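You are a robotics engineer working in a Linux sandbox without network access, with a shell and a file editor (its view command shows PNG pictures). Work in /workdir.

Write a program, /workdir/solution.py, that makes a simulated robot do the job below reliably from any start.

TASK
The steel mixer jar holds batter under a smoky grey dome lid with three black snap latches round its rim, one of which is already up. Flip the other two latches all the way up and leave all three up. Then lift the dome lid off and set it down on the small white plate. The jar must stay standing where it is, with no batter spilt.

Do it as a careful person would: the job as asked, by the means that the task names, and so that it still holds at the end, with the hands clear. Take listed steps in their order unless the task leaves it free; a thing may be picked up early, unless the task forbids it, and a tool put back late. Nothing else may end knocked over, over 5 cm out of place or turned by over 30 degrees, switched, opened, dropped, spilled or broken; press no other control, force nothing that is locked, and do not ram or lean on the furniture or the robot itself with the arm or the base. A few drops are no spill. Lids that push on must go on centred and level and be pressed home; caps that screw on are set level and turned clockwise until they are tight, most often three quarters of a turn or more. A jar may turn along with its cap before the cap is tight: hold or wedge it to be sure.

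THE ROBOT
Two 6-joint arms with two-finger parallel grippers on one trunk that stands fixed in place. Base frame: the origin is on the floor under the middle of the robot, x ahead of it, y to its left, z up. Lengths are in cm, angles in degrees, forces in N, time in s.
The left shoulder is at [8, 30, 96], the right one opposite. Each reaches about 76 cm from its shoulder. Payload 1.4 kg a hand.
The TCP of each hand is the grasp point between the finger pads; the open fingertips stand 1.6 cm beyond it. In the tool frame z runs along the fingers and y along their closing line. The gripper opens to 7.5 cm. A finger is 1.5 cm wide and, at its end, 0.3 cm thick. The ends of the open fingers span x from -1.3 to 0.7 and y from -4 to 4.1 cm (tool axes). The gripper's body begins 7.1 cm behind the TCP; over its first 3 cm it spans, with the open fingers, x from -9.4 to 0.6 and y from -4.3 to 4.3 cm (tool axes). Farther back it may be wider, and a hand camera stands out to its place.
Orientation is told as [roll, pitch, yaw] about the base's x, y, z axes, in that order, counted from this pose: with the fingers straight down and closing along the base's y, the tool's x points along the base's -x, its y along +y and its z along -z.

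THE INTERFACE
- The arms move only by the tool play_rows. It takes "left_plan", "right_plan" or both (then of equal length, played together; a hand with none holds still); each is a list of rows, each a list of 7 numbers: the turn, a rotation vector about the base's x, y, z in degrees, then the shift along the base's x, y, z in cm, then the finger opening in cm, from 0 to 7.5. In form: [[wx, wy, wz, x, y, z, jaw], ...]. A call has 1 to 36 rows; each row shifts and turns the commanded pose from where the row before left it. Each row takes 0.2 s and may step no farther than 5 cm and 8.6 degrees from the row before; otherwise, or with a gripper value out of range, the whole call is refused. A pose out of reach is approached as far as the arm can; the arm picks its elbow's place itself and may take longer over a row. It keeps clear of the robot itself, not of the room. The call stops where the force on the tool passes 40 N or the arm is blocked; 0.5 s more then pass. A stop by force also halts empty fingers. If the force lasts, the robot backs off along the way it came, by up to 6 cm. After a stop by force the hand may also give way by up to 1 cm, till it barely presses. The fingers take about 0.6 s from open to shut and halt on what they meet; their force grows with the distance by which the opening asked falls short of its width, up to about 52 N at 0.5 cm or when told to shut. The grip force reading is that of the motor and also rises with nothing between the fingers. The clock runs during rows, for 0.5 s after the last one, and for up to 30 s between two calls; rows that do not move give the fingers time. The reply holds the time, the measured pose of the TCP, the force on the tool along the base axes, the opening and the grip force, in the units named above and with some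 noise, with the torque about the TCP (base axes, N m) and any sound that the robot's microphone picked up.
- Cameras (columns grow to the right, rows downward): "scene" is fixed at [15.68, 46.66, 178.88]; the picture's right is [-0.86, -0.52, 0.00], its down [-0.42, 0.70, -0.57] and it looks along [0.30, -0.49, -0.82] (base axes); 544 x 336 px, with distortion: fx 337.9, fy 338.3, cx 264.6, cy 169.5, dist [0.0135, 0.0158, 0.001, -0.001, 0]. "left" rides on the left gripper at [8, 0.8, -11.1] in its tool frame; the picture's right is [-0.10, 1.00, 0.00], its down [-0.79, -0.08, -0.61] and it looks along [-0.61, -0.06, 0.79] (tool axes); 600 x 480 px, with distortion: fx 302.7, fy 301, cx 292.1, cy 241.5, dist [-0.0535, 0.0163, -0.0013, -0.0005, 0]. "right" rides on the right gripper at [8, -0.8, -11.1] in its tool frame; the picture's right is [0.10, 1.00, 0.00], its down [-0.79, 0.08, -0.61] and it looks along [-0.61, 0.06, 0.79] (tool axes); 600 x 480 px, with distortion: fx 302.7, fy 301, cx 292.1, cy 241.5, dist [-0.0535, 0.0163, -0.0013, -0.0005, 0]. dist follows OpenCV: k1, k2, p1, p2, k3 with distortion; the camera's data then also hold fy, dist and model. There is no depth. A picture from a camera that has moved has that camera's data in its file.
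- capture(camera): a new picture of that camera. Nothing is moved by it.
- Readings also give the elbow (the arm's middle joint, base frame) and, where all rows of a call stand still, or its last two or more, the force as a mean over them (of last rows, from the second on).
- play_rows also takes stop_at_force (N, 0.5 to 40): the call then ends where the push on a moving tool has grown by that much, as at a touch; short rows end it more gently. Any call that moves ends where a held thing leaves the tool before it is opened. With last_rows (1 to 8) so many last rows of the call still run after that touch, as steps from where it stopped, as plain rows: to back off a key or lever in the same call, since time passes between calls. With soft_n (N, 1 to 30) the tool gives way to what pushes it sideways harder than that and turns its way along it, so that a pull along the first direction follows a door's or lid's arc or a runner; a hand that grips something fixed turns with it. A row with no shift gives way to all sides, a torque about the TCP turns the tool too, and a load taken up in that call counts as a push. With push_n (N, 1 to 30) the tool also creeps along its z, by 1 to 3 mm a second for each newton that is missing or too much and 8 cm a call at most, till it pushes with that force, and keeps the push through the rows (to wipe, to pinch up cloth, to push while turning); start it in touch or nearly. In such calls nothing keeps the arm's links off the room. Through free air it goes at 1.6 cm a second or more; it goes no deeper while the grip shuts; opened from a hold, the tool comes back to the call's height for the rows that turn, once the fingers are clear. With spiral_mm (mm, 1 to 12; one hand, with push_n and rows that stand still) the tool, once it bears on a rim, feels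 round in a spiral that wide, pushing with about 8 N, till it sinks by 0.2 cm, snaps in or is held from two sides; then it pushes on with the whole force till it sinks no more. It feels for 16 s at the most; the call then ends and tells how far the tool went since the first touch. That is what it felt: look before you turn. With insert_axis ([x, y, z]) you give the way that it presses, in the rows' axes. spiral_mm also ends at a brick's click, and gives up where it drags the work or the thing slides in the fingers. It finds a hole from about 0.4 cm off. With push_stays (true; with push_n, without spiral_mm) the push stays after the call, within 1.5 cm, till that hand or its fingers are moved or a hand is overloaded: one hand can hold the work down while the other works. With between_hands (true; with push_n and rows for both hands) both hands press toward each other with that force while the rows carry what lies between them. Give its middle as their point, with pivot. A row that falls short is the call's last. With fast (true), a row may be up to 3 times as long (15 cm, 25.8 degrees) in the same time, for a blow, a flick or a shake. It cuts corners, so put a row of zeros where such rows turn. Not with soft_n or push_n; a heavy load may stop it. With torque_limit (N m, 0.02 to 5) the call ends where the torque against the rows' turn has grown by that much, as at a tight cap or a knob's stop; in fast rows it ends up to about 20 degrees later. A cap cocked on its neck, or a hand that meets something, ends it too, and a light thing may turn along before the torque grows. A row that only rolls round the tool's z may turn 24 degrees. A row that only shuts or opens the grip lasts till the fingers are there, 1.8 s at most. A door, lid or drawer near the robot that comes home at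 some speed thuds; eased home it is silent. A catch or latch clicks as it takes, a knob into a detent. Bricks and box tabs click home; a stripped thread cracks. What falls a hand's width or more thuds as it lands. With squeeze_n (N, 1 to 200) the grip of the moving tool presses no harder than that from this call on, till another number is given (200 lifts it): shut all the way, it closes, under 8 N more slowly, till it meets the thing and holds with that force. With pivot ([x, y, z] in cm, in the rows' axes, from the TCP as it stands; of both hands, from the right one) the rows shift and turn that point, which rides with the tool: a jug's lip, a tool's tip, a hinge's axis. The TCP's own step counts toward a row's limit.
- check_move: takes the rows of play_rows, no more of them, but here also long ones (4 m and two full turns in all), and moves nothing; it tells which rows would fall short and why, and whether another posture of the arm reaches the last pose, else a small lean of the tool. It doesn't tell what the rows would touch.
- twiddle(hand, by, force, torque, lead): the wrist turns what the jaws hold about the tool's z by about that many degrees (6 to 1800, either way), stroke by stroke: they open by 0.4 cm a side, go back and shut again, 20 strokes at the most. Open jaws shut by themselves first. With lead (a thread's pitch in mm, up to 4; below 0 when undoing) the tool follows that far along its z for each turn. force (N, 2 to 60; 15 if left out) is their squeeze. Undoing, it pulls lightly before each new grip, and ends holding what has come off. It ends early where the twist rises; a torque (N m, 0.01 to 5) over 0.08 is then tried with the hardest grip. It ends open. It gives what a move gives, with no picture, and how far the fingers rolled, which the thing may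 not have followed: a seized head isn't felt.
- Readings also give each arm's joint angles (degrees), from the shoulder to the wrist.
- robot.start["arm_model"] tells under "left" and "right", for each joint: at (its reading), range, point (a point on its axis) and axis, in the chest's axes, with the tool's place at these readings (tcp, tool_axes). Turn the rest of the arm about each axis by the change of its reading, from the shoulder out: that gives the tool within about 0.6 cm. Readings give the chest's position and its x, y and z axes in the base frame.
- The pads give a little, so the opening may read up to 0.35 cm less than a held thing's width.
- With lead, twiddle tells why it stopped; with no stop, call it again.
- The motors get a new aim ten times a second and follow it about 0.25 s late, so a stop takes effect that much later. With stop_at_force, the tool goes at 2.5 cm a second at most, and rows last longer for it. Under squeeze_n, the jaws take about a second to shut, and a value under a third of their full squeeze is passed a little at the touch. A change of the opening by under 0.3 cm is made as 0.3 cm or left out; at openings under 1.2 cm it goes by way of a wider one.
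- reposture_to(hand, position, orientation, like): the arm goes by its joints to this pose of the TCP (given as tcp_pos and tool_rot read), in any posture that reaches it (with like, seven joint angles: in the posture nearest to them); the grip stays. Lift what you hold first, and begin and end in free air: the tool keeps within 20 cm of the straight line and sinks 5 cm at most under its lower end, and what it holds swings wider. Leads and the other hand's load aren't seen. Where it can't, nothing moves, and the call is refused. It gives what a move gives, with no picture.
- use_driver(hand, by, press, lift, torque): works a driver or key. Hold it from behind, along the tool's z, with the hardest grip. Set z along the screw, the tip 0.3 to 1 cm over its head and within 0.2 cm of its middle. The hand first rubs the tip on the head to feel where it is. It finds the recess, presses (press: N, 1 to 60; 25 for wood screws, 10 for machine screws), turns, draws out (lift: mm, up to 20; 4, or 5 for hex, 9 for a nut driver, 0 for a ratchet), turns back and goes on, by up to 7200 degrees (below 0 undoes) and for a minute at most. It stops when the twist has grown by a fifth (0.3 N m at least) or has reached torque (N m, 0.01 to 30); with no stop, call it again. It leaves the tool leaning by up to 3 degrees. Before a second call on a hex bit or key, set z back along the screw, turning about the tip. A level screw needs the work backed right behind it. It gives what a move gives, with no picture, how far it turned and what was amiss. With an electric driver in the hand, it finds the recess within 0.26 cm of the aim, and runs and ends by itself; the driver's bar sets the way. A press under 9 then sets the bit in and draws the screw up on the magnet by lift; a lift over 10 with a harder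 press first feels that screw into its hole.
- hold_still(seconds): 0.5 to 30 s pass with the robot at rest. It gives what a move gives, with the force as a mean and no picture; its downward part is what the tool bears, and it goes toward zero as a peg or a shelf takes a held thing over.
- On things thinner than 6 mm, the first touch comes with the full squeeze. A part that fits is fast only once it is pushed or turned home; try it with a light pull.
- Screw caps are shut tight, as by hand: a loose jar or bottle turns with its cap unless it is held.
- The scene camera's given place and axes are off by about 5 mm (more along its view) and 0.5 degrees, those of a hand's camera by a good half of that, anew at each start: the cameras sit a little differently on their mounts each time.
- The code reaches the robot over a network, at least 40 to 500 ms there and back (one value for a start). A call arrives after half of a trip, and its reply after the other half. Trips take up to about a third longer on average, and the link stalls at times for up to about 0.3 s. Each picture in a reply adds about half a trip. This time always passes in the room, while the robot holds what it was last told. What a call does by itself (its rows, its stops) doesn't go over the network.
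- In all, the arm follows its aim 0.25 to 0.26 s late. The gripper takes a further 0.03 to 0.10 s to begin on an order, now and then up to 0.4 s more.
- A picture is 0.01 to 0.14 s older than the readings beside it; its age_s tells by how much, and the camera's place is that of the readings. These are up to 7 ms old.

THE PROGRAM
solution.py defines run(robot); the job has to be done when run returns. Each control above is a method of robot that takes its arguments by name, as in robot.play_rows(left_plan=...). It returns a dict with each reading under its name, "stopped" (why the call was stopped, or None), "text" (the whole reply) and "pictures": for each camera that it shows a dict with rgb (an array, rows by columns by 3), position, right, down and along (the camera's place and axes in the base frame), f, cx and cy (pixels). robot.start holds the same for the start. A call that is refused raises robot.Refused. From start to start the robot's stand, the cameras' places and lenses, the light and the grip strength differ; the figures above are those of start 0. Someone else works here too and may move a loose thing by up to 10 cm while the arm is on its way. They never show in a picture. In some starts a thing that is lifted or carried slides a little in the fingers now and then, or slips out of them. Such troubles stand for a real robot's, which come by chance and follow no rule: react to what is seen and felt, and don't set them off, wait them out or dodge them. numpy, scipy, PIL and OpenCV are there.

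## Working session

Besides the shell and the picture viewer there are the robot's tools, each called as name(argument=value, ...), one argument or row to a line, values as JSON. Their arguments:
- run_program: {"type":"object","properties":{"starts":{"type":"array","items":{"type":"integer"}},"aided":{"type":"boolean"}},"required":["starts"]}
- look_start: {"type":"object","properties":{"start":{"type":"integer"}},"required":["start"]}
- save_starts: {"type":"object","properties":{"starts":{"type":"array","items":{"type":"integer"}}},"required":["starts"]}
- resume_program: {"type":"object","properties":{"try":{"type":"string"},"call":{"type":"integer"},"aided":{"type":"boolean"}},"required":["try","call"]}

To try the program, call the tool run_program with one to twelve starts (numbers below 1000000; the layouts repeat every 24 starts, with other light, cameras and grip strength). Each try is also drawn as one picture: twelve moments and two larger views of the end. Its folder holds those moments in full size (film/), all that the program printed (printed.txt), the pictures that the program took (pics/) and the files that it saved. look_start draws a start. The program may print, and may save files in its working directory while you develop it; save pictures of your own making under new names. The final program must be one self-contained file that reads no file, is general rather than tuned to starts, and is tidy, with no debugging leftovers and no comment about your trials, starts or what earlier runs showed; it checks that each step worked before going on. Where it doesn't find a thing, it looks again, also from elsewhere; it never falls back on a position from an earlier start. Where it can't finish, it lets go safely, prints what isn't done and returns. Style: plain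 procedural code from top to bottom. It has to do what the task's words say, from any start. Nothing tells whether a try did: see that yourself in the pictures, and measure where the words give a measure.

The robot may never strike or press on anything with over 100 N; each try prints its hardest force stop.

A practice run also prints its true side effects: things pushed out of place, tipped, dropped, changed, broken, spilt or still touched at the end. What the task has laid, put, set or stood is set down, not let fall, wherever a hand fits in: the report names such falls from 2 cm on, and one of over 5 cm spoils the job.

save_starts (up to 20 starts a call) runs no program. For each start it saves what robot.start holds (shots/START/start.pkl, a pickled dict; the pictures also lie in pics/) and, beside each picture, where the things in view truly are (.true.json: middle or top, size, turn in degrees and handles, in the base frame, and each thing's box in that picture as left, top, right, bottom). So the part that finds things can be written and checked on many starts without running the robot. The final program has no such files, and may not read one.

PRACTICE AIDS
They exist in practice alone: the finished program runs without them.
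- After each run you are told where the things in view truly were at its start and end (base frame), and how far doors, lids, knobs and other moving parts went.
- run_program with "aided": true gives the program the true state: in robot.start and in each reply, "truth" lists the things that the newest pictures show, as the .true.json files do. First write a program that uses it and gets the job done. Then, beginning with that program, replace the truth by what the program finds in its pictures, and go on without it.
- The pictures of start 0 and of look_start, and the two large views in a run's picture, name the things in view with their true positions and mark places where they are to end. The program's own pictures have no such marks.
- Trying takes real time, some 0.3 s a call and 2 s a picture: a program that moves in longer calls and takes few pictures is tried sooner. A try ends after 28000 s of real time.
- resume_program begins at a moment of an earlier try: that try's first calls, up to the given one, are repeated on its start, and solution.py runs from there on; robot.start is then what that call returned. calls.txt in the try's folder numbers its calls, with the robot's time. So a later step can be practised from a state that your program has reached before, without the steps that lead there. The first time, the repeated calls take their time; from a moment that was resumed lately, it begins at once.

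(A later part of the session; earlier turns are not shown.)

```bash
cd /workdir/dev; ls; cat mk.sh; cat p_head.py
```

```text
F.pkl
M.pkl
M1.pkl
S.pkl
b1.py
ba.py
ba2.py
core.py
devlib.py
devtail.py
e1.py
e10.py
e11.py
e12.py
e13.py
e14.py
e2.py
e3.py
e4.py
e5.py
e6.py
e7.py
e8.py
e9.py
ev.py
fing.py
k1.py
k2.py
kin.py
lib0.py
lib1.py
lv.py
lw.py
mk.sh
mkset.py
mkstate.py
mont.py
old_head1.py
p_head.py
p_move.py
p_task.py
poses.pkl
set.pkl
t1.py
t2.py
t3.py
t4.py
t5.py
tlook.py
v1.py
v10.py
v11.py
v2.py
v3.py
v4.py
v5.py
v6.py
v7.py
v8.py
v9.py
vis0.py
#!/bin/sh
# mk.sh [final]
cd /workdir/dev
if [ "$1" = final ]; then cat p_head.py p_move.py p_task.py > ../solution.py; else cat p_head.py p_move.py p_task.py devtail.py $1 > ../solution.py; fi
python -m py_compile ../solution.py && wc -l ../solution.py
"""Flip up the mixer lid's latches, lift the dome lid off and set it on the plate.

Lengths are in cm and angles in degrees. Poses are 4 x 4 matrices. The jar's frame has its
origin in the middle of the jar's foot, z up, and x towards the latch that is being worked on.
"""
import cv2
import numpy as np
from numpy.linalg import inv, norm
from scipy.spatial.transform import Rotation

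UP = np.array([0.0, 0.0, 1.0])
SIDE = {"left": 1, "right": -1}

# Shapes of the things, as (radius, height) in the jar's frame.
DOME = [(6.81, 18.3), (6.55, 19.3), (6.11, 20.48), (5.55, 21.67), (4.75, 22.86), (3.92, 23.95), (2.98, 24.94)]
KNOB = [(0.9, 26.42), (0.95, 27.22)]
BODY = [(5.67, 4.35), (6.41, 8.31), (7.17, 12.27)]
SHOULDER = [(8.1, 13.85), (7.25, 16.13)]
KNOB_TOP, HEM, RIM = (0.87, 27.66), (7.0, 18.32), (7.3, 16.87)
LIP, BAND, FOOT = (8.05, 13.88), (5.67, 4.4), (6.25, 0.3)
FLANGE, GASKET, GASKET_TOP = (7.6, 17.35), (6.6, 16.45), (6.9, 17.1)
HINGE = (7.25, 18.9)
LUGS = (7.6, 18.85)
JAR_TOP = 17.2
# The plate's frame has its origin in the middle of the rim. A lid that lies on it sinks in a little.
PLATE_RADIUS, PLATE_HEIGHT, PLATE_DEPTH = 9.0, 2.0, 0.85
COUNTER, BOARD = 90.0, 0.8
# The shut latch in section, as (outwards, upwards, half width) from its hinge.
LATCH = np.array([
    (-0.27, 0.17, 0.47), (0.06, 0.31, 0.47), (0.47, 0.27, 0.48), (0.9, -0.1, 0.5), (1.13, -0.94, 0.63),
    (1.19, -2.05, 0.81), (1.41, -3.42, 0.8), (1.57, -4.21, 0.5), (1.4, -4.24, 0.5), (1.1, -3.4, 0.8),
    (0.93, -2.07, 0.81), (0.8, -0.88, 0.63), (0.46, -0.48, 0.49), (-0.07, -0.27, 0.47)])
LATCH_SLANT = 19.5
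LATCH_UP = 115.0
# Outline of a finger in the tool frame, y counted from its gripping face.
FINGER_BACK = np.array([(0.35, 0, 1.54), (-0.49, 0, 1.53), (-1.34, 0, 0.68), (-2.49, 0, -0.95), (-3.83, 0, -3.11)])
FINGER_SIDE = np.array([(0.62, 0.19, 1.54), (0.63, 0.47, -0.04), (0.65, 0.66, -1.28), (0.73, 1.28, -2.97),
                        (0.71, 1.95, -4.54)])

# Points of the tool: where it pinches a latch, where it takes the lid's lugs, and its tip.
PINCH, GRASP, TIP = (-0.1, 0, 1.0), (0, 0, 1.0), (-0.15, 0, 1.5)

# What an edge looks like: darker, lighter or yellower inside than outside, any step, or a thin line.
DARK, LIGHT, YELLOW, STEP, LINE = 1, -1, 3, 0, 2
OFFSETS = np.arange(-12, 12.01, 0.5)


# ---------------------------------------------------------------- geometry

def unit(v):
    return v / np.maximum(norm(v, axis=-1, keepdims=True), 1e-9)


def radial(azimuth):
    a = np.radians(azimuth)
    return np.stack([np.cos(a), np.sin(a), 0 * a], -1)


def bearing(v):
    return np.degrees(np.arctan2(v[1], v[0]))


def frame(place=(0, 0, 0), turn=(0, 0, 0)):
    pose = np.eye(4)
    pose[:3, :3] = Rotation.from_rotvec(turn, degrees=True).as_matrix()
    pose[:3, 3] = place
    return pose


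def turn_of(pose):
    return Rotation.from_matrix(pose[:3, :3]).as_rotvec(degrees=True)


def tilt_of(pose):
    return np.degrees(np.arccos(np.clip(pose[2, 2], -1, 1)))


def upright(pose):
    """The pose stood level, with the lid staying where it is."""
    middle = UP * HINGE[1]
    return frame(carry(pose, middle) - middle, UP * bearing(pose[:2, 0]))


def carry(pose, points):
    return np.asarray(points, float) @ pose[:3, :3].T + pose[:3, 3]


def tool_pose(place, angles):
    pose = frame(place)
    pose[:3, :3] = Rotation.from_euler("xyz", angles, degrees=True).as_matrix() @ np.diag([-1.0, 1.0, -1.0])
    return pose


def facing(radius, height, pitch, point=(0, 0, 0), roll=0):
    """The tool pose, in the jar's frame, that faces the jar with a point of the tool at that place."""
    return tool_pose((radius, 0, height), (0, pitch, 180)) @ frame(turn=(0, 0, roll)) @ inv(frame(point))


def about_hinge(angle, reach):
    """Radius and height of the point of a latch that lies that far from its hinge."""
    a = np.radians(angle + LATCH_SLANT)
    return HINGE[0] + reach * np.sin(a), HINGE[1] - reach * np.cos(a)


def camera_pose(picture):
    pose = frame(picture["position"])
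    pose[:3, :3] = Rotation.from_matrix(np.array([picture[k] for k in ("right", "down", "along")]).T).as_matrix()
    return pose


def project(picture, points):
    depth = np.maximum(points[..., 2], 0.5)
    x, y = np.clip(points[..., 0] / depth, -2, 2), np.clip(points[..., 1] / depth, -2, 2)
    k1, k2, p1, p2, k3 = picture.get("dist", [0] * 5)
    r2 = x * x + y * y
    gain = 1 + r2 * (k1 + r2 * (k2 + r2 * k3))
    u = x * gain + 2 * p1 * x * y + p2 * (r2 + 2 * x * x)
    v = y * gain + p1 * (r2 + 2 * y * y) + 2 * p2 * x * y
    return np.stack([picture["cx"] + picture["f"] * u, picture["cy"] + picture.get("fy", picture["f"]) * v], -1)


# ---------------------------------------------------------------- edge models
# A model is an array of rows: a point, the outward normal there, the kind of edge and a weight.

def edges(points, tangents, outwards, eye, kind, weight):
    normals = unit(np.cross(points - eye, tangents))
    normals *= np.where((normals * outwards).sum(-1, keepdims=True) < 0, -1, 1)
    return np.c_[points, normals, np.full(len(points), kind), weight * np.ones(len(points))]


def outline(profile, eye, kind, weight, count):
    """Both sides of the silhouette of a round body."""
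    profile = np.array(profile)
    s = (np.arange((len(profile) - 1) * count) + 0.5) / count
    i = s.astype(int)
    d = profile[i + 1] - profile[i]
    r, z = np.tile((profile[i] + d * (s - i)[:, None]).T, 2)
    slope = np.tile(d[:, 0] / d[:, 1], 2)
    cosine = (r + slope * (eye[2] - z)) / norm(eye[:2])
    u = radial(bearing(eye) + np.degrees(np.arccos(np.clip(cosine, -1, 1))) * np.repeat([1, -1], len(s)))
    return np.c_[u * r[:, None] + UP * z[:, None], unit(u - UP * slope[:, None]), np.full(len(r), kind),
                 weight * (np.abs(cosine) < 1)]


def arc(circle, eye, span, kind, weight, count, middle=0, below=False):
    """A stretch of a level circle, round the side that faces the eye; its outside is above or below it."""
    u = radial(bearing(eye) + middle + np.linspace(-span, span, count))
    return edges(u * circle[0] + UP * circle[1], np.cross(UP, u), -UP if below else UP, eye, kind, weight)


def latch_section(angle):
    """The middle points of the latch's section and its half widths, as vectors."""
    middle = carry(frame((HINGE[0], 0, HINGE[1]), (0, -angle, 0)), LATCH[:, [0, 2, 1]] * [1, 0, 1])
    return middle, LATCH[:, 2:] * [0, 1, 0]


def behind_jar(eye, points):
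    radii, heights = np.array(BODY + SHOULDER + DOME + KNOB).T
    rays = points[:, None] + unit(eye - points)[:, None] * np.arange(1, 16, 1.5)[:, None]
    return (norm(rays[..., :2], axis=2) < np.interp(rays[..., 2], heights, radii, 0, 0) - 0.2).any(1)


def latch_edges(eye, angle):
    a, wide = latch_section(angle)
    b, across = np.roll(a, -1, 0), np.array([0.0, 1.0, 0.0])
    normals = unit(np.cross(b - a, across))
    seen = (normals * (eye - (a + b) / 2)).sum(1) > 0
    rows = []
    for side in (1, -1):
        start, end = a + side * wide, b + side * np.roll(wide, -1, 0)
        length = norm(np.cross(b - a, unit(eye - start)), axis=1)
        weight = (seen != (side * (eye - start)[:, 1] > 0)) * np.minimum(length, 1)
        for part in (0.17, 0.5, 0.83):
            rows.append(edges(start + (end - start) * part, end - start, normals + side * across, eye, DARK, weight))
    for part in (-0.7, -0.35, 0, 0.35, 0.7):
        rows.append(edges(a + wide * part, across, normals + np.roll(normals, 1, 0), eye, DARK,
                          0.7 * (seen != np.roll(seen, 1))))
    rows = np.vstack(rows)
    rows[:, 7] *= ~behind_jar(eye, rows[:, :3])
    return rows


def lid_edges(eye, angle=None):
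    rows = [outline(DOME, eye, DARK, 0.8, 5), outline(KNOB, eye, DARK, eye[2] > 13, 4),
            arc(KNOB_TOP, eye, 50, DARK, 1, 5, 180 * (eye[2] > KNOB_TOP[1])),
            arc(HEM, eye, 55, LIGHT, 0.7, 24)]
    return np.vstack(rows + ([] if angle is None else [latch_edges(eye, angle)]))


def body_edges(eye):
    return np.vstack([outline(BODY, eye, STEP, 1, 10), outline(SHOULDER, eye, STEP, 0.7, 5),
                      arc(RIM, eye, 55, DARK, 0.7, 24), arc(LIP, eye, 68, LINE, 0.7, 30),
                      arc(BAND, eye, 55, LIGHT, 0.5, 16), arc(FOOT, eye, 70, DARK, 0.5, 16)])


def jar_edges(eye, angle=None):
    return np.vstack([lid_edges(eye, angle), body_edges(eye)])


def lifted_lid_edges(eye):
    return np.vstack([lid_edges(eye, LATCH_UP), outline([GASKET, GASKET_TOP], eye, YELLOW, 2, 5),
                      arc(GASKET, eye, 62, YELLOW, 1, 24, below=True)])


def plate_edges(eye):
    u = radial(np.arange(0, 360, 5))
    return edges(u * PLATE_RADIUS, np.cross(UP, u), u, eye, np.where(u @ eye > PLATE_RADIUS, LIGHT, STEP), 1)


def finger_edges(eye, opening):
    rows = []
    for side in (1, -1):
        for line, outwards in ((FINGER_BACK, (-1, 0, 1)), (FINGER_SIDE, (0, side, 0))):
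            line = (line + [0, opening / 2, 0]) * [1, side, 1]
            d = np.diff(line, axis=0)
            rows += [edges(line[:-1] + d * part, d, outwards, eye, DARK, 1) for part in (0.1, 0.3, 0.5, 0.7, 0.9)]
    return np.vstack(rows)


# ---------------------------------------------------------------- fitting a model to a picture
# A view is the pose of a thing in the camera's frame. A shot is a picture together with its
# logarithmic image, the camera's pose, its slack (how far that pose may be turned and shifted)
# and a mask of what the robot's own hand hides.

def make_shot(picture, slack):
    image = np.log(cv2.GaussianBlur(np.asarray(picture["rgb"], np.float32), (0, 0), 0.7) + 25)
    return dict(picture, image=image, pose=camera_pose(picture), slack=slack,
                hidden=np.zeros(image.shape[:2], np.uint8))


def hide(shot, points):
    """Mask the convex hull of these points, given in the camera's frame."""
    hull = cv2.convexHull(project(shot, points).round().astype(np.int32))
    cv2.fillConvexPoly(shot["hidden"], hull, 1)
    cv2.polylines(shot["hidden"], [hull], True, 1, 9)


def hide_lid(shot, lid):
    u = radial(np.arange(0, 360, 15))
    hide(shot, carry(inv(shot["pose"]) @ lid, np.vstack([u * r + UP * z for r, z in (GASKET, FLANGE, *DOME)])))


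def in_sight(shot, pixels):
    height, width = shot["hidden"].shape
    x, y = np.moveaxis(pixels.round().astype(int), -1, 0)
    inside = (x > 3) & (y > 3) & (x < width - 4) & (y < height - 4)
    return inside & (shot["hidden"][np.clip(y, 0, height - 1), np.clip(x, 0, width - 1)] == 0)


def place_edges(shot, model, view):
    """The model's edges that are in sight: their rows, camera points, pixels and picture normals."""
    rows = model(inv(view)[:3, 3])
    points = carry(view, rows[:, :3])
    pixels = project(shot, points)
    keep = in_sight(shot, pixels) & (rows[:, 7] > 0)
    return rows[keep], points[keep], pixels[keep], unit(rows[keep, 3:6] @ view[:2, :3].T)


def match_edges(shot, pixels, normals, kinds, spread):
    """For each model edge: how far along its normal the picture's edge lies, and how well it matches."""
    along = np.arange(OFFSETS[0] - 1, OFFSETS[-1] + 1.01, 0.5)
    strip = 0
    for aside in (-1.5, 0, 1.5):
        at = (pixels + aside * normals[:, ::-1] * [-1, 1])[:, None] + normals[:, None] * along[:, None]
        strip = strip + cv2.remap(shot["image"], at.astype(np.float32), None, cv2.INTER_LINEAR,
                                  borderMode=cv2.BORDER_REPLICATE) / 3
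    step = strip[:, 4:] - strip[:, :-4]
    light = step.mean(2)
    kinds = kinds[:, None]
    response = np.select(
        [kinds == STEP, kinds == YELLOW, kinds == LINE],
        [np.abs(light) + norm(step - light[..., None], axis=2), np.maximum(step @ (-1, -1, 2), 0),
         norm(2 * strip[:, 2:-2] - strip[:, 4:] - strip[:, :-4], axis=2)],
        np.maximum(light * kinds, 0))
    before, here, after = response[:, :-2], response[:, 1:-1], response[:, 2:]
    worth = ((here >= before) & (here > after)) * np.exp(-0.5 * (OFFSETS[1:-1] / spread) ** 2) * here / (here + 0.12)
    best = np.arange(len(worth)), worth.argmax(1)
    bend = np.minimum(before[best] - 2 * here[best] + after[best], -1e-6)
    return OFFSETS[1:-1][best[1]] + np.clip((before[best] - after[best]) / bend, -1, 1) / 4, worth[best]


def doubt(view, camera_turn, camera_shift, thing_turn=(0, 0, 0), thing_shift=(0, 0, 0)):
    """The covariance of a view, from how far the camera and the thing may each be turned and shifted."""
    axes = view[:3, :3]
    lever = np.block([[axes, np.zeros((3, 3))], [np.cross(view[:3, 3], axes.T).T, axes]])
    own = np.diag([np.radians(camera_turn)] * 3 + [camera_shift] * 3)
    thing = lever @ np.diag([*np.radians(thing_turn), *thing_shift])
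    return own @ own + thing @ thing.T


def fit(shot, model, view, expected, covariance, spreads=(5, 4, 3, 2, 1.5, 1.2, 1, 1)):
    """Pull a view onto the picture's edges. Gives the quality of the match (0 to 1) and the view."""
    prior = inv(covariance)
    for spread in spreads:
        rows, points, pixels, normals = place_edges(shot, model, view)
        if len(rows) < 12:
            return 0.0, view
        offsets, worth = match_edges(shot, pixels, normals, rows[:, 6], spread)
        slope = shot["f"] * np.c_[normals, -(normals * points[:, :2]).sum(1) / points[:, 2]] / points[:, 2:]
        jacobian = np.c_[np.cross(points, slope), slope]
        gone = view @ inv(expected)
        gone = np.r_[np.radians(turn_of(gone)), gone[:3, 3]]
        change = np.zeros(6)
        for _ in range(4):
            misses = (offsets - jacobian @ change) / (0.6 * spread)
            weighted = jacobian.T * rows[:, 7] * worth / (1 + misses ** 2) / max(spread, 1.5) ** 2
            change = np.linalg.solve(weighted @ jacobian + prior, weighted @ offsets - prior @ gone)
        view = frame(change[3:], np.degrees(change[:3])) @ view
    return np.average(worth, weights=rows[:, 7]), view


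def slopes(shot, blur):
    """The picture's gradient, softly normalised so that faint and strong edges count alike."""
    light = cv2.GaussianBlur(shot["image"].mean(2), (0, 0), blur)
    gradient = np.dstack([cv2.Sobel(light, cv2.CV_32F, *order) / 2 for order in ((1, 0), (0, 1))])
    return gradient * ((1 - shot["hidden"]) / (norm(gradient, axis=2) + 0.12))[..., None]


def slide(shot, field, model, view):
    """Slide the model over the padded field of slopes. Gives the best score and the view turned to that place."""
    half = (len(field) - len(shot["hidden"]) // 2) // 2
    rows, points, pixels, normals = place_edges(dict(shot, hidden=0 * shot["hidden"]), model, view)
    if len(rows) < 12:
        return 0.0, view
    score = np.zeros((2 * half + 1, 2 * half + 1))
    for (x, y), normal, row in zip((pixels / 2).round().astype(int), normals, rows):
        agree = field[y:y + 2 * half + 1, x:x + 2 * half + 1] @ normal
        score += row[7] * (agree * row[6] if abs(row[6]) == 1 else 0.7 * np.abs(agree))
    y, x = np.unravel_index(score.argmax(), score.shape)
    middle = points.mean(0)
    aim = middle + np.array([x - half, y - half, 0]) * 2 * middle[2] / shot["f"]
    return score.max(), frame(turn=np.degrees(np.cross(unit(middle), unit(aim)))) @ view


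def search(shot, model, poses, reach, turn, shift, accept=None):
    """Look for a thing within reach pixels of any of these poses, from which it may be turned and shifted
    by about that much. Gives the quality of the best match that is accepted, and the thing's pose."""
    half = reach // 2
    field = np.pad(slopes(shot, 1.5)[::2, ::2], ((half, half + 1), (half, half + 1), (0, 0)))
    rolls = np.linspace(-2, 2, 5 if shot["slack"][0] > 1 else 3) * shot["slack"][0]
    guesses = []
    for pose in poses:
        expected = inv(shot["pose"]) @ pose
        middle = model(inv(expected)[:3, 3])[:, :3].mean(0)
        covariance = doubt(expected @ frame(middle), *shot["slack"], turn, shift)
        ray = carry(expected, middle)
        for roll in rolls:
            for scale in (0.95, 1, 1.05):
                score, view = slide(shot, field, model, frame(ray * (scale - 1), unit(ray) * roll) @ expected)
                guesses.append((score, carry(view, middle), view, expected, covariance))
    tried, fits = [], []
    for _, place, view, expected, covariance in sorted(guesses, key=lambda guess: -guess[0]):
        if len(tried) < 30 and sum(norm(place - other) < 4 for other in tried) < 10:
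            tried.append(place)
            fits.append(fit(shot, model, view, expected, covariance))
    for quality, view in sorted(fits, key=lambda found: -found[0]):
        if accept is None or accept(shot, shot["pose"] @ view):
            return quality, shot["pose"] @ view
    return 0.0, poses[0]


def around(pose, reach, step):
    """The pose, shifted to every point of a level grid."""
    steps = np.arange(-reach, reach + 0.1, step)
    return [frame((x, y, 0)) @ pose for x in steps for y in steps]


def latch_score(shot, jar, angle, spread):
    """How much speaks for (above 0) or against a latch at this angle on the x axis of the jar's frame."""
    rows, _, pixels, normals = place_edges(shot, lambda eye: latch_edges(eye, angle), inv(shot["pose"]) @ jar)
    if len(rows) == 0:
        return 0.0
    return rows[:, 7] @ (match_edges(shot, pixels, normals, rows[:, 6], spread)[1] - 0.35)


def measure_latch(shot, jar, span):
    """The best score for a latch within span degrees of the frame's x axis, that turn, and the latch's angle."""
    return max((latch_score(shot, jar @ frame(turn=UP * turn), angle, 2.5), turn, angle)
               for turn in range(-span, span + 1, 2) for angle in range(0, 116, 5))
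```

```bash
cd /workdir/dev; cat p_move.py; cat devtail.py
```

```text
# ---------------------------------------------------------------- the hands
# A hand is a dict: its name, the pose and opening last read, the opening last asked for, and where
# its camera is said to sit and really sits. A step that goes wrong raises RuntimeError.

def read(hand, reply):
    name = hand["name"]
    hand["pose"] = tool_pose(reply[name + "_tcp_pos"], reply[name + "_tool_rot"])
    hand["width"] = reply[name + "_grip_width"]


def changes(hand, path):
    """The turn and shift from each pose to the next. They count from the pose that was read, so the
    arm's sag is made up for."""
    return [np.r_[turn_of(goal @ inv(at)), goal[:3, 3] - at[:3, 3]] for at, goal in zip([hand["pose"], *path], path)]


def move(robot, hand, *path, jaw=None, step=4.0, rest=1):
    """Take the tool through these poses, by at most step cm a row, and let it come to rest."""
    if jaw is not None:
        hand["jaw"] = jaw
    rows = []
    for change in changes(hand, path):
        count = int(max(norm(change[:3]) / min(8.0, 4 * step), norm(change[3:]) / step)) + 1
        rows += [[*(change / count).tolist(), hand["jaw"]]] * count
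    rows += [[0.0] * 6 + [hand["jaw"]]] * rest
    for first in range(0, len(rows), 36):
        reply = robot.play_rows(**{hand["name"] + "_plan": rows[first:first + 36]})
        read(hand, reply)
        if reply["stopped"]:
            raise RuntimeError(f"the {hand['name']} hand was stopped ({reply['stopped']})")


def reachable(robot, hand, *path):
    rows = [[*change.tolist(), hand["jaw"]] for change in changes(hand, path)]
    return "fall short" not in robot.check_move(**{hand["name"] + "_plan": rows})["text"]


def miss(hand, goal):
    return norm(goal[:3, 3] - hand["pose"][:3, 3])


def home(hand):
    side = SIDE[hand["name"]]
    return tool_pose((32, 33 * side, COUNTER + 20), (0, -30, -20 * side))


def scene_shot(robot):
    return make_shot(robot.capture(camera="scene")["pictures"]["scene"], (0.6, 0.6))


def hand_shot(robot, hand):
    """A picture from the hand's camera, with the camera's true place on the hand and the fingers masked."""
    shot = make_shot(robot.capture(camera=hand["name"])["pictures"][hand["name"]], (3, 1))
    hand["pose"] = shot["pose"] @ inv(hand["mount_told"])
    shot["pose"] = hand["pose"] @ hand["mount"]
    finger = np.vstack([FINGER_BACK, FINGER_SIDE, (0.7, 0, -5.2), (0.7, 2.6, -5.2), (-5.5, 0, -5.2)])
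    for side in (1, -1):
        hide(shot, carry(inv(hand["mount"]), (finger + [0, hand["width"] / 2, 0]) * [1, side, 1]))
    hide(shot, carry(inv(hand["mount"]), [(x, y, z) for x in (-9, 0.7) for y in (-4.6, 4.6) for z in (-6.0, -10.5)]))
    return shot


def get_ready(robot, hand):
    """Raise the hand over the counter and find where its camera sits from the outline of its fingers."""
    raised = hand["pose"].copy()
    raised[0, 3], raised[2, 3] = min(raised[0, 3], 28), max(raised[2, 3], COUNTER + 13)
    move(robot, hand, raised, home(hand), jaw=7.5, rest=2)
    shot = make_shot(robot.capture(camera=hand["name"])["pictures"][hand["name"]], (0.3, 0.25))
    hand["mount_told"] = inv(hand["pose"]) @ shot["pose"]
    told = inv(hand["mount_told"])
    fits = [fit(shot, lambda eye: finger_edges(eye, hand["width"]), frame((x, y, 0)) @ told, told,
                doubt(told, *shot["slack"])) for x in (-0.3, 0, 0.3) for y in (-0.3, 0, 0.3)]
    quality, view = max(fits, key=lambda found: found[0])
    hand["mount"] = inv(view if quality > 0.4 else told)


def withdraw(robot, hand):
    """Let go, back out along the fingers and go home."""
    if miss(hand, home(hand)) < 3:
        return
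    for _ in range(3):
        try:
            if 0.5 < hand["width"] < 3:
                move(robot, hand, jaw=4.5, rest=2)
            move(robot, hand, frame(UP) @ hand["pose"] @ frame(-6 * UP), step=1.5)
            move(robot, hand, home(hand), jaw=7.5)
            return
        except (RuntimeError, robot.Refused) as trouble:
            print("While withdrawing:", trouble)


# ======== dev only
import pickle,sys,time
np.set_printoptions(precision=2,suppress=True,linewidth=170)
LOG=[];DBG=open('dbg.txt','w');TR={};SHOTS={}
def dbg(*a): print(*a,file=DBG,flush=True)
class Proxy:
    def __init__(s,r): s.r=r;s.start=r.start;s.Refused=r.Refused;s.n=0;s.note(r.start)
    def note(s,r):
        t=r.get('truth') or []
        if isinstance(t,dict): t=t.get('things',t)
        for x in t: TR[x['name']]=x
    def __getattr__(s,k):
        f=getattr(s.r,k)
        def g(**kw):
            r=f(**kw);s.n+=1;s.note(r)
            if k=='play_rows':
                h='left' if 'left_plan' in kw else 'right'
                dbg(f'  #{s.n}',who(),h[0],r['time'],len(kw[h+'_plan']),r[h+'_tcp_pos'],r[h+'_tool_rot'],'F',r[h+'_ft_force'],'w',r[h+'_grip_width'],r['stopped'] or '',[l for l in r['text'].split('\n') if 'heard' in l or 'short' in l] or '')
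            elif k=='capture': dbg(f'  #{s.n} capture',kw['camera'],tr())
            else: dbg(f'  #{s.n}',k,r['text'][:150])
            return r
        return g
def who():
    f=sys._getframe(2);o=[]
    while f and f.f_code.co_name not in('run','_run') and len(o)<2:
        if f.f_code.co_name not in('move','g','<lambda>','<genexpr>','<listcomp>'): o.append(f.f_code.co_name)
        f=f.f_back
    return '<'.join(o)
def tr():
    o=''
    for n in ['right lid clamp','back lid clamp','front lid clamp','mixer jar','dome lid','side plate']:
        x=TR.get(n)
        if x: o+=f"|{n[:3]} "+(str(x['now']) if 'now' in x else f"{x['centre']} {x.get('yaw')} {x.get('tilt')}")
    return o
_search=search
def search(shot,model,poses,*a):
    q,p=_search(shot,model,poses,*a);k=id(shot['rgb'])
    if k not in SHOTS: SHOTS[k]=shot['rgb']
    view=inv(shot['pose'])@p
    LOG.append(dict(tag=who(),shot={k:(v.copy() if k=='hidden' else v) for k,v in shot.items() if k!='image'},truth=dict(TR),jar=p,exp=poses[0],q=q,px=place_edges(shot,model,view)[2]))
    dbg(f'[{len(LOG)-1}]',who(),model.__name__,'q',round(q,2),'at',p[:3,3] if model is plate_edges else carry(p,UP*18.9),'az',round(bearing(p[:2,0])),'tilt',round(tilt_of(p),1))
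    return q,p
def _wrap(name,show):
    f=globals()[name]
    def g(*a,**k):
        r=f(*a,**k);dbg('=>',name,show(r));return r
    globals()[name]=g
_wrap('find_latches',lambda r:(round(r[0],1),[(round(bearing(l[:2,0])),bool(u)) for l,u in r[1]]))
_wrap('inspect',lambda r:(r[0].__name__,r[2]));_wrap('lies_on_plate',bool);_wrap('measure_latch',lambda r:(round(float(r[0]),1),r[1:]));_wrap('touch_down',bool);_wrap('hover',lambda r:r[1])
_wrap('check_hold',lambda r:(carry(inv(r[0]),GRASP),turn_of(r[0])))
_run=run
def run(robot):
    try: _run(Proxy(robot))
    finally:
        for e in LOG: e['shot']['hidden']=np.packbits(e['shot']['hidden'],axis=1)
        pickle.dump(LOG,open('log.pkl','wb'))
```

```bash
cd /workdir/dev; cat p_task.py
```

```text
# ---------------------------------------------------------------- finding things

def look_about(robot, hands):
    """Shots of the counter, taken as they are needed: the scene camera's, then the hands' from several places."""
    yield scene_shot(robot)
    for hand in hands.values():
        yield hand_shot(robot, hand)
    for x, y, height, pitch, yaw in ((38, 30, 28, -45, -35), (36, 28, 24, -30, 10), (36, 24, 22, -35, -40)):
        for hand in hands.values():
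            side = SIDE[hand["name"]]
            move(robot, hand, tool_pose((x, y * side, COUNTER + height), (0, pitch, yaw * side)))
            shot = hand_shot(robot, hand)
            move(robot, hand, home(hand))
            yield shot


def search_counter(shot, model, height, accept=None):
    """Look for an upright thing anywhere on the part of the counter that the hands can reach."""
    step, reach = (8, 24) if shot["slack"][0] < 1 else (5, 50)
    places = [frame((x, y, height)) for x in range(35, 76, step) for y in range(-40, 41, step)]
    return search(shot, model, places, reach, (0, 0, 0), (6, 6, 0.7), accept)


def find_latches(shot, lid):
    """How well three latches round the lid match, and for each its frame and whether it is up."""
    frames = [lid @ frame(turn=UP * azimuth) for azimuth in range(0, 360, 3)]
    scores = np.array([[latch_score(shot, each, angle, 1.5) for angle in (0, LATCH_UP)] for each in frames])
    totals = scores.max(1).reshape(3, -1).sum(0)
    return totals.max(), [(frames[i], scores[i, 1] > scores[i, 0]) for i in range(totals.argmax(), 120, 40)]


def find_lid(robot, hands):
    """The lid's three latches, wherever it lies the right way up: on the jar, or else on the counter."""
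    for shot in look_about(robot, hands):
        for model, height in ((jar_edges, BOARD), (lid_edges, BOARD), (lid_edges, 0.5 - GASKET[1])):
            quality, lid = search_counter(shot, model, COUNTER + height)
            if quality > 0.3:
                score, latches = find_latches(shot, lid)
                if score > 10:
                    return [(upright(latch), is_up) for latch, is_up in latches]
    raise RuntimeError("the lid is nowhere to be seen")


def on_jar(lid):
    return lid[2, 3] > COUNTER - GASKET[1] / 2


def colours(shot, pose, points):
    pixels = project(shot, carry(inv(shot["pose"]) @ pose, points))
    x, y = pixels[in_sight(shot, pixels)].round().astype(int).T
    return np.asarray(shot["rgb"], float)[y, x]


def is_plate(shot, plate):
    """Whether it lies on the counter, is seen from well above, and is white and lighter than the counter."""
    eye = shot["pose"][:3, 3] - plate[:3, 3]
    if abs(plate[2, 3] - COUNTER - PLATE_HEIGHT) > 4.5 or tilt_of(plate) > 11 or eye[2] < 0.2 * norm(eye):
        return False
    u = radial(np.arange(0, 360, 15))
    well = colours(shot, plate, np.vstack([u * radius - UP for radius in (1.5, 3, 4.5)]))
    counter = colours(shot, plate, u * (PLATE_RADIUS + 4) - UP * PLATE_HEIGHT)
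    if len(well) < 20 or len(counter) < 5:
        return False
    colour = np.percentile(well, 20, axis=0)
    return colour.mean() > 0.95 * np.median(counter) and colour.min() > 0.78 * colour.max()


def find_plate(robot, hands, seen):
    found = []
    for count, shot in enumerate(look_about(robot, hands), 1):
        found.append(search_counter(shot, plate_edges, COUNTER + PLATE_HEIGHT, is_plate))
        quality, plate = max(found, key=lambda each: each[0])
        if count >= 3 and quality > 0.44:
            seen["plate"] = plate[:3, 3]
            return
    raise RuntimeError("the plate is nowhere to be seen")


def follow(robot, hand, model, pose, angle=None):
    """Look again at the jar or the lid from close by."""
    play = (0, 0, 2) if model is jar_edges else (2, 2, 2)
    quality, pose = search(hand_shot(robot, hand), lambda eye: model(eye, angle), [pose], 30, play, (1, 1, 0.3))
    if quality < 0.28:
        raise RuntimeError("the lid is no longer where it was")
    return pose


def front_view(latch):
    """Where a hand stands to look at a latch: level with it on the jar, somewhat higher on the counter."""
    return latch @ (facing(20, 22, -60) if on_jar(latch) else facing(16, 24, -54))


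def inspect(robot, hand, latch):
    """Look at a latch from the front. Gives the model that fits the lid as it lies, the latch's frame
    and its angle."""
    move(robot, hand, front_view(latch), jaw=7.5)
    shot, model = hand_shot(robot, hand), jar_edges
    quality, pose = search(shot, model, [latch], 70, (0, 0, 0), (1, 1, 0.3)) if on_jar(latch) else (0.0, latch)
    if quality < 0.38:
        loose_quality, loose = search(shot, lid_edges, [latch], 70, (4, 4, 0), (1, 1, 1))
        if loose_quality > quality + 0.1:
            model, quality, pose = lid_edges, loose_quality, loose
    score, turn, angle = measure_latch(shot, pose, 16)
    if quality < 0.3 or score < 3:
        raise RuntimeError("a latch is not where it was seen")
    pose = search(shot, lambda eye: model(eye, angle), [pose @ frame(turn=UP * turn)], 6, (0, 0, 2), (1, 1, 0.3))[1]
    return model, pose, angle


# ---------------------------------------------------------------- the latches

def unsnap(robot, hand, jar):
    """Pinch the shut latch by its sides and turn it about its hinge until it is off the jar's rim."""
    radius, height = about_hinge(0, 3.65)
    move(robot, hand, jar @ facing(radius + 5, height, -85, PINCH), jaw=3.6)
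    for gap in (2.5, 1, 0):
        jar = follow(robot, hand, jar_edges, jar, 0)
        move(robot, hand, jar @ facing(radius + gap, height, -85, PINCH), step=1)
    jar = line_up(robot, hand, jar_edges, jar, 0, facing(radius, height, -85, PINCH))
    move(robot, hand, jaw=0, rest=2)
    if not 1.2 < hand["width"] < 2.0:
        raise RuntimeError("the fingers missed a latch")
    hinge = frame((HINGE[0], 0, HINGE[1]))
    grip = inv(jar @ hinge) @ hand["pose"]
    for angle in (10, 20, 30):
        move(robot, hand, *[jar @ hinge @ frame(turn=(0, -part, 0)) @ grip for part in (angle - 5, angle)])
        jar = follow(robot, hand, jar_edges, jar)
    move(robot, hand, jaw=3.6)
    move(robot, hand, frame(4 * jar[:3, 0]) @ hand["pose"])
    return jar


def line_up(robot, hand, model, pose, angle, grip):
    """Creep up on a grip, given in the lid's frame, until the camera agrees."""
    for _ in range(4):
        pose = follow(robot, hand, model, pose, angle)
        if miss(hand, pose @ grip) < 0.22:
            return pose
        move(robot, hand, pose @ grip)
    pose = follow(robot, hand, model, pose, angle)
    if miss(hand, pose @ grip) > 0.6:
        raise RuntimeError(f"the {hand['name']} hand does not get to its grip")
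    return pose


def push_up(robot, hand, jar, end):
    """Bring the shut fingertips under the loose latch and sweep them round its hinge to that angle."""
    def tip_at(radius, height):
        return jar @ facing(radius, height, -90, TIP, 90 * SIDE[hand["name"]])

    move(robot, hand, tip_at(14, 14.5))
    jar = follow(robot, hand, jar_edges, jar)
    move(robot, hand, tip_at(11.5, 14.5), jaw=0)
    jar = follow(robot, hand, jar_edges, jar)
    move(robot, hand, tip_at(9.5, 14.5), step=1)
    for angles in (range(20, 51, 5), range(55, 86, 5), range(90, 106, 5), (110, end + 4), (end + 4,)):
        move(robot, hand, *[tip_at(*about_hinge(angle, 3.7)) for angle in angles])
        jar = follow(robot, hand, jar_edges, jar)
        tip = carry(inv(jar) @ hand["pose"], TIP)
        if bearing((HINGE[1] - tip[2], tip[0] - HINGE[0])) - LATCH_SLANT > end:
            break
    move(robot, hand, tip_at(14, 20))
    return jar


def raise_latch(robot, hand, latch):
    model, latch, angle = inspect(robot, hand, latch)
    for end in (111, 114, 117):
        if angle >= 110:
            break
        if model is not jar_edges:
            raise RuntimeError("a latch is down while the lid is loose")
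        if angle <= 10:
            latch = unsnap(robot, hand, latch)
        model, latch, angle = inspect(robot, hand, push_up(robot, hand, latch, end))
    if angle < 110:
        raise RuntimeError("a latch does not go all the way up")
    move(robot, hand, home(hand))


def raise_latches(robot, hands, seen):
    """Each latch is seen to by the hand on its side. One that no hand can get in front of has to be up."""
    for latch, is_up in sorted(find_lid(robot, hands), key=lambda each: each[0][1, 0]):
        seen["jar"] = latch[:3, 3]
        hand = hands["left" if latch[1, 0] > 0 else "right"]
        if latch[0, 0] < 0.3 and reachable(robot, hand, front_view(latch)):
            raise_latch(robot, hand, latch)
        elif not is_up:
            raise RuntimeError("a latch that is down is out of reach")


# ---------------------------------------------------------------- the lid
# The lid is held by the two hinge lugs of a raised latch, since its knob is a stopper that pulls out.
# "held" is the lid's pose in the tool's frame.

def clearance(seen, start, end):
    """How near the level line between two places comes to the jar's axis."""
    return norm(np.linspace(start[:2], end[:2], 20) - seen["jar"][:2], axis=1).min()


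def choose_latch(robot, hand, seen, latches):
    """The latch that best faces the hand's shoulder, among those it can get to without brushing the jar."""
    shoulder = np.array([8, 30 * SIDE[hand["name"]], 96])
    for latch in sorted(latches, key=lambda each: each[:3, 0] @ unit(each[:3, 3] - shoulder))[:2]:
        middle, near, far = carry(latch, [(0, 0, 0), (8, 0, 0), (35, 0, 0)])
        ways = min(clearance(seen, near, far), clearance(seen, front_view(latch)[:3, 3], home(hand)[:3, 3]))
        onward = clearance(seen, middle, seen["plate"]) > min(clearance(seen, middle, middle) - 0.5, 19)
        if (on_jar(latch) or ways > 14 and onward) and reachable(robot, hand, front_view(latch)):
            return latch
    raise RuntimeError("the lid lies where the hand cannot safely take it")


def take_lid(robot, hand, latch):
    model, lid, angle = inspect(robot, hand, latch)
    if angle < 100:
        raise_latch(robot, hand, lid)
        model, lid, angle = inspect(robot, hand, lid)
    for pitch in range(-55, -74, -3):
        grip = facing(*LUGS, pitch, GRASP)
        if reachable(robot, hand, lid @ grip, frame(3.5 * UP) @ lid @ grip):
            break
    else:
        raise RuntimeError("the lid is out of reach")
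    move(robot, hand, lid @ grip @ frame(-5 * UP), jaw=4.2, step=2)
    for gap in (2.5, 1, 0):
        lid = follow(robot, hand, model, lid, angle)
        move(robot, hand, lid @ grip @ frame(-gap * UP), step=1)
    lid = line_up(robot, hand, model, lid, angle, grip)
    move(robot, hand, jaw=0, rest=2)
    if not 1.8 < hand["width"] < 2.4:
        raise RuntimeError("the fingers missed the lid's lugs")
    lid = follow(robot, hand, model, lid, angle)
    return inv(hand["pose"]) @ lid


def check_hold(robot, hand, held):
    """See whether the lid has slid in the fingers. Gives how it lies now, and the shot with the lid masked."""
    shot = hand_shot(robot, hand)
    fixed, lugs = dict(shot, slack=(0.1, 0.05)), frame((LUGS[0], 0, LUGS[1]))
    quality, lid = search(fixed, lifted_lid_edges, [hand["pose"] @ held], 4, [1] * 3, [0.15] * 3)
    droops = [lid @ lugs @ frame(turn=(0, droop, roll)) @ inv(lugs) for droop in range(-30, 16, 5) for roll in (-4, 4)]
    slid_quality, slid = search(fixed, lifted_lid_edges, droops, 40, [5] * 3, [0.6] * 3)
    if slid_quality > quality + 0.05:
        quality, lid = slid_quality, slid
    if hand["width"] < 0.5 or quality < 0.33:
        raise RuntimeError("the lid has slipped from the fingers")
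    hide_lid(shot, lid)
    return inv(hand["pose"]) @ lid, shot


def lift(robot, hand, held):
    """Ease the lid out of its seal and raise it until it is seen to be clear of the jar's rim."""
    jar, start = hand["pose"] @ held, hand["pose"][2, 3]
    gasket = radial(np.arange(0, 360, 30)) * GASKET[0] + UP * GASKET[1]
    for _ in range(9):
        move(robot, hand, frame(UP) @ hand["pose"], step=0.5)
        if hand["pose"][2, 3] < start + 2.3:
            continue
        held, shot = check_hold(robot, hand, held)
        if not on_jar(jar):
            return held
        quality, below = search(shot, body_edges, [jar], 30, (1, 1, 0), (0.3, 0.3, 0.3))
        if quality > 0.25 and carry(inv(below) @ hand["pose"] @ held, gasket)[:, 2].min() > JAR_TOP + 1.2:
            return held
    raise RuntimeError("the lid does not come clear of the jar")


def over(plate, gap, back=0):
    """The lid's pose that far above its seat on the plate, and that far back towards the hand."""
    return plate @ frame((back, 0, gap - PLATE_DEPTH - GASKET[1]))


def face_plate(robot, hand, held, plate):
    """The plate's frame, turned to a side from which the hand can both look at it and reach down to it."""
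    for heading in (155, 170, 140, 185, 125):
        turned = plate @ frame(turn=UP * (heading * SIDE[hand["name"]] - bearing(plate[:2, 0])))
        if reachable(robot, hand, *[over(turned, gap, back) @ inv(held) for gap, back in ((10, 4), (7, 0), (0, 0))]):
            return turned
    raise RuntimeError("the plate is out of reach")


def sight_plate(robot, hand, held, plate):
    """Find the plate afresh with the lid in the hand, from near where it was and then from other places."""
    for gap, back, nod, pan in ((10, 4, 0, 0), (13, 5, -15, 0), (13, 4, -15, 20), (13, 4, -15, -20)):
        stand = over(plate, gap, back) @ inv(held)
        look = frame(stand[:3, 3], plate[:3, :3] @ (0, nod, pan)) @ frame(-stand[:3, 3]) @ stand
        move(robot, hand, look, step=2)
        held, shot = check_hold(robot, hand, held)
        quality, found = search(shot, plate_edges, around(plate, 12, 3), 50, (0, 0, 0), (4, 4, 1), is_plate)
        if quality > 0.38:
            return held, face_plate(robot, hand, held, found)
    raise RuntimeError("the plate is no longer to be seen")


def hover(robot, hand, held, plate):
    """Bring the lid level and centred over the plate, then close above it. Gives the hold and the gap that is
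    left, or no gap if the plate has gone."""
    for _ in range(4):
        move(robot, hand, over(plate, 7) @ inv(held), step=2)
        held, shot = check_hold(robot, hand, held)
        quality, plate = search(shot, plate_edges, [plate], 30, (0, 0, 0), (1, 1, 0.5))
        if quality < 0.36:
            return held, None
        offset = inv(plate) @ hand["pose"] @ held
        if norm(carry(offset, UP * GASKET[1])[:2]) < 0.3 and tilt_of(offset) < 1.5:
            break
    gap = carry(offset, UP * GASKET[1])[2] + PLATE_DEPTH
    rest = carry(hand["pose"] @ held, UP * GASKET[1])[2] - gap
    move(robot, hand, frame((3 - gap) * UP) @ hand["pose"], step=1)
    held, shot = check_hold(robot, hand, held)
    if search(dict(shot, slack=(0.7, 0.2)), plate_edges, [plate], 10, (0, 0, 0), (0.2, 0.2, 0.2))[0] < 0.33:
        return held, None
    return held, carry(hand["pose"] @ held, UP * GASKET[1])[2] - rest


def touch_down(robot, hand, farthest):
    """Lower the hand in short steps until it stops sinking or its wrist gives. Tells whether it did."""
    floor = hand["pose"][2, 3] - farthest
    while hand["pose"][2, 3] > floor:
        before = hand["pose"]
        move(robot, hand, frame(-0.6 * UP) @ before, step=0.4)
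        if before[2, 3] - hand["pose"][2, 3] < 0.3 or norm(turn_of(hand["pose"] @ inv(before))) > 0.8:
            return True
    return False


def set_down(robot, hand, seen, held):
    """Carry the lifted lid across and lower it until it rests on the plate."""
    plate = face_plate(robot, hand, held, frame((*seen["plate"][:2], COUNTER + PLATE_HEIGHT)))
    across = over(plate, 10, 4) @ inv(held)
    across[2, 3] = max(across[2, 3], hand["pose"][2, 3])
    move(robot, hand, across, step=2)
    for _ in range(4):
        held, plate = sight_plate(robot, hand, held, plate)
        seen["plate"] = plate[:3, 3]
        held, gap = hover(robot, hand, held, plate)
        if gap is not None:
            move(robot, hand, frame((0.9 - gap) * UP) @ hand["pose"], step=0.7)
            touch_down(robot, hand, 2)
            return held
    raise RuntimeError("the plate does not stay in sight")


def lies_on_plate(robot, hand, seen, lid):
    """Look at the loose lid from low and from higher up, and note any latch that is seen to have fallen."""
    if norm(carry(lid, UP * GASKET[1])[:2] - seen["plate"][:2]) > 7:
        return False
    verdicts = []
    for view, jaw in ((facing(14.5, 23.5, -55), 4.5), (facing(16, 32, -38), 7.5)):
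        move(robot, hand, lid @ view, jaw=jaw, step=2)
        shot = hand_shot(robot, hand)
        quality, found = search(shot, lambda eye: lid_edges(eye, LATCH_UP), [lid], 50, (3, 3, 3), (1, 1, 0.3))
        if quality < 0.33:
            continue
        lid = found
        if jaw < 7.5:
            latches = [measure_latch(shot, lid @ frame(turn=UP * azimuth), 4) for azimuth in (0, 121, -121)]
            seen["fallen"] = any(score > 4 and angle < 100 for score, _, angle in latches)
        hide_lid(shot, lid)
        seat = frame(carry(lid, UP * (GASKET[1] + PLATE_DEPTH)))
        quality, plate = search(shot, plate_edges, around(seat, 2, 2), 12, (0, 0, 0), (1.5, 1.5, 0.3))
        if quality < 0.36:
            quality, plate = search(shot, plate_edges, around(seat, 12, 3), 24, (0, 0, 0), (3, 3, 0.5), is_plate)
        if quality > 0.36:
            verdicts.append(norm((plate - seat)[:2, 3]) < 2.5)
    move(robot, hand, home(hand), jaw=7.5)
    if not verdicts:
        raise RuntimeError("the lid and the plate cannot be made out together")
    return any(verdicts)


def move_lid(robot, hands, seen):
    hand = hands["left" if seen["plate"][1] > seen["jar"][1] else "right"]
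    latch = choose_latch(robot, hand, seen, [latch for latch, _ in find_lid(robot, hands)])
    if on_jar(latch):
        seen["jar"] = latch[:3, 3]
    elif lies_on_plate(robot, hand, seen, latch):
        return
    held = take_lid(robot, hand, latch)
    try:
        held = set_down(robot, hand, seen, lift(robot, hand, held))
    except (RuntimeError, robot.Refused):
        move(robot, hand, rest=3)
        if hand["width"] > 0.5:
            touch_down(robot, hand, 25)
        raise
    lid = hand["pose"] @ held
    move(robot, hand, jaw=4.5, rest=2)
    move(robot, hand, frame(0.5 * UP) @ hand["pose"] @ frame(-4 * UP), step=1)
    if not lies_on_plate(robot, hand, seen, lid):
        raise RuntimeError("the lid has come to lie off the middle of the plate")


# ---------------------------------------------------------------- the job

def run(robot):
    hands = {name: {"name": name, "jaw": 7.5} for name in SIDE}
    seen = {"fallen": False}
    for hand in hands.values():
        read(hand, robot.start)
        get_ready(robot, hand)
    steps = ((raise_latches, "the latches are not all up, and the lid is still on the jar"),
             (find_plate, "the latches are up, but the lid is still on the jar"),
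             (move_lid, "the lid is not seen to lie on the plate"))
    for step, undone in steps:
        for _ in range(4):
            try:
                step(robot, hands, seen)
                break
            except (RuntimeError, robot.Refused) as trouble:
                print("Setback:", trouble)
                for hand in hands.values():
                    withdraw(robot, hand)
        else:
            print("Not done:", undone)
            return
    if seen["fallen"]:
        print("Not done: the lid lies on the plate, but a latch is no longer all the way up")
    else:
        print("Done: the three latches are up and the lid lies on the plate.")
```

```bash
cd /workdir/dev; sed -i 's/any(score > 4 and angle < 100 for/any(score > 6 and angle < 100 for/' p_task.py; ./mk.sh; ls ../runs | tail -5
```

```text
950 ../solution.py
015_start19
015_start20
015_start21
016_start0
016_start1
```

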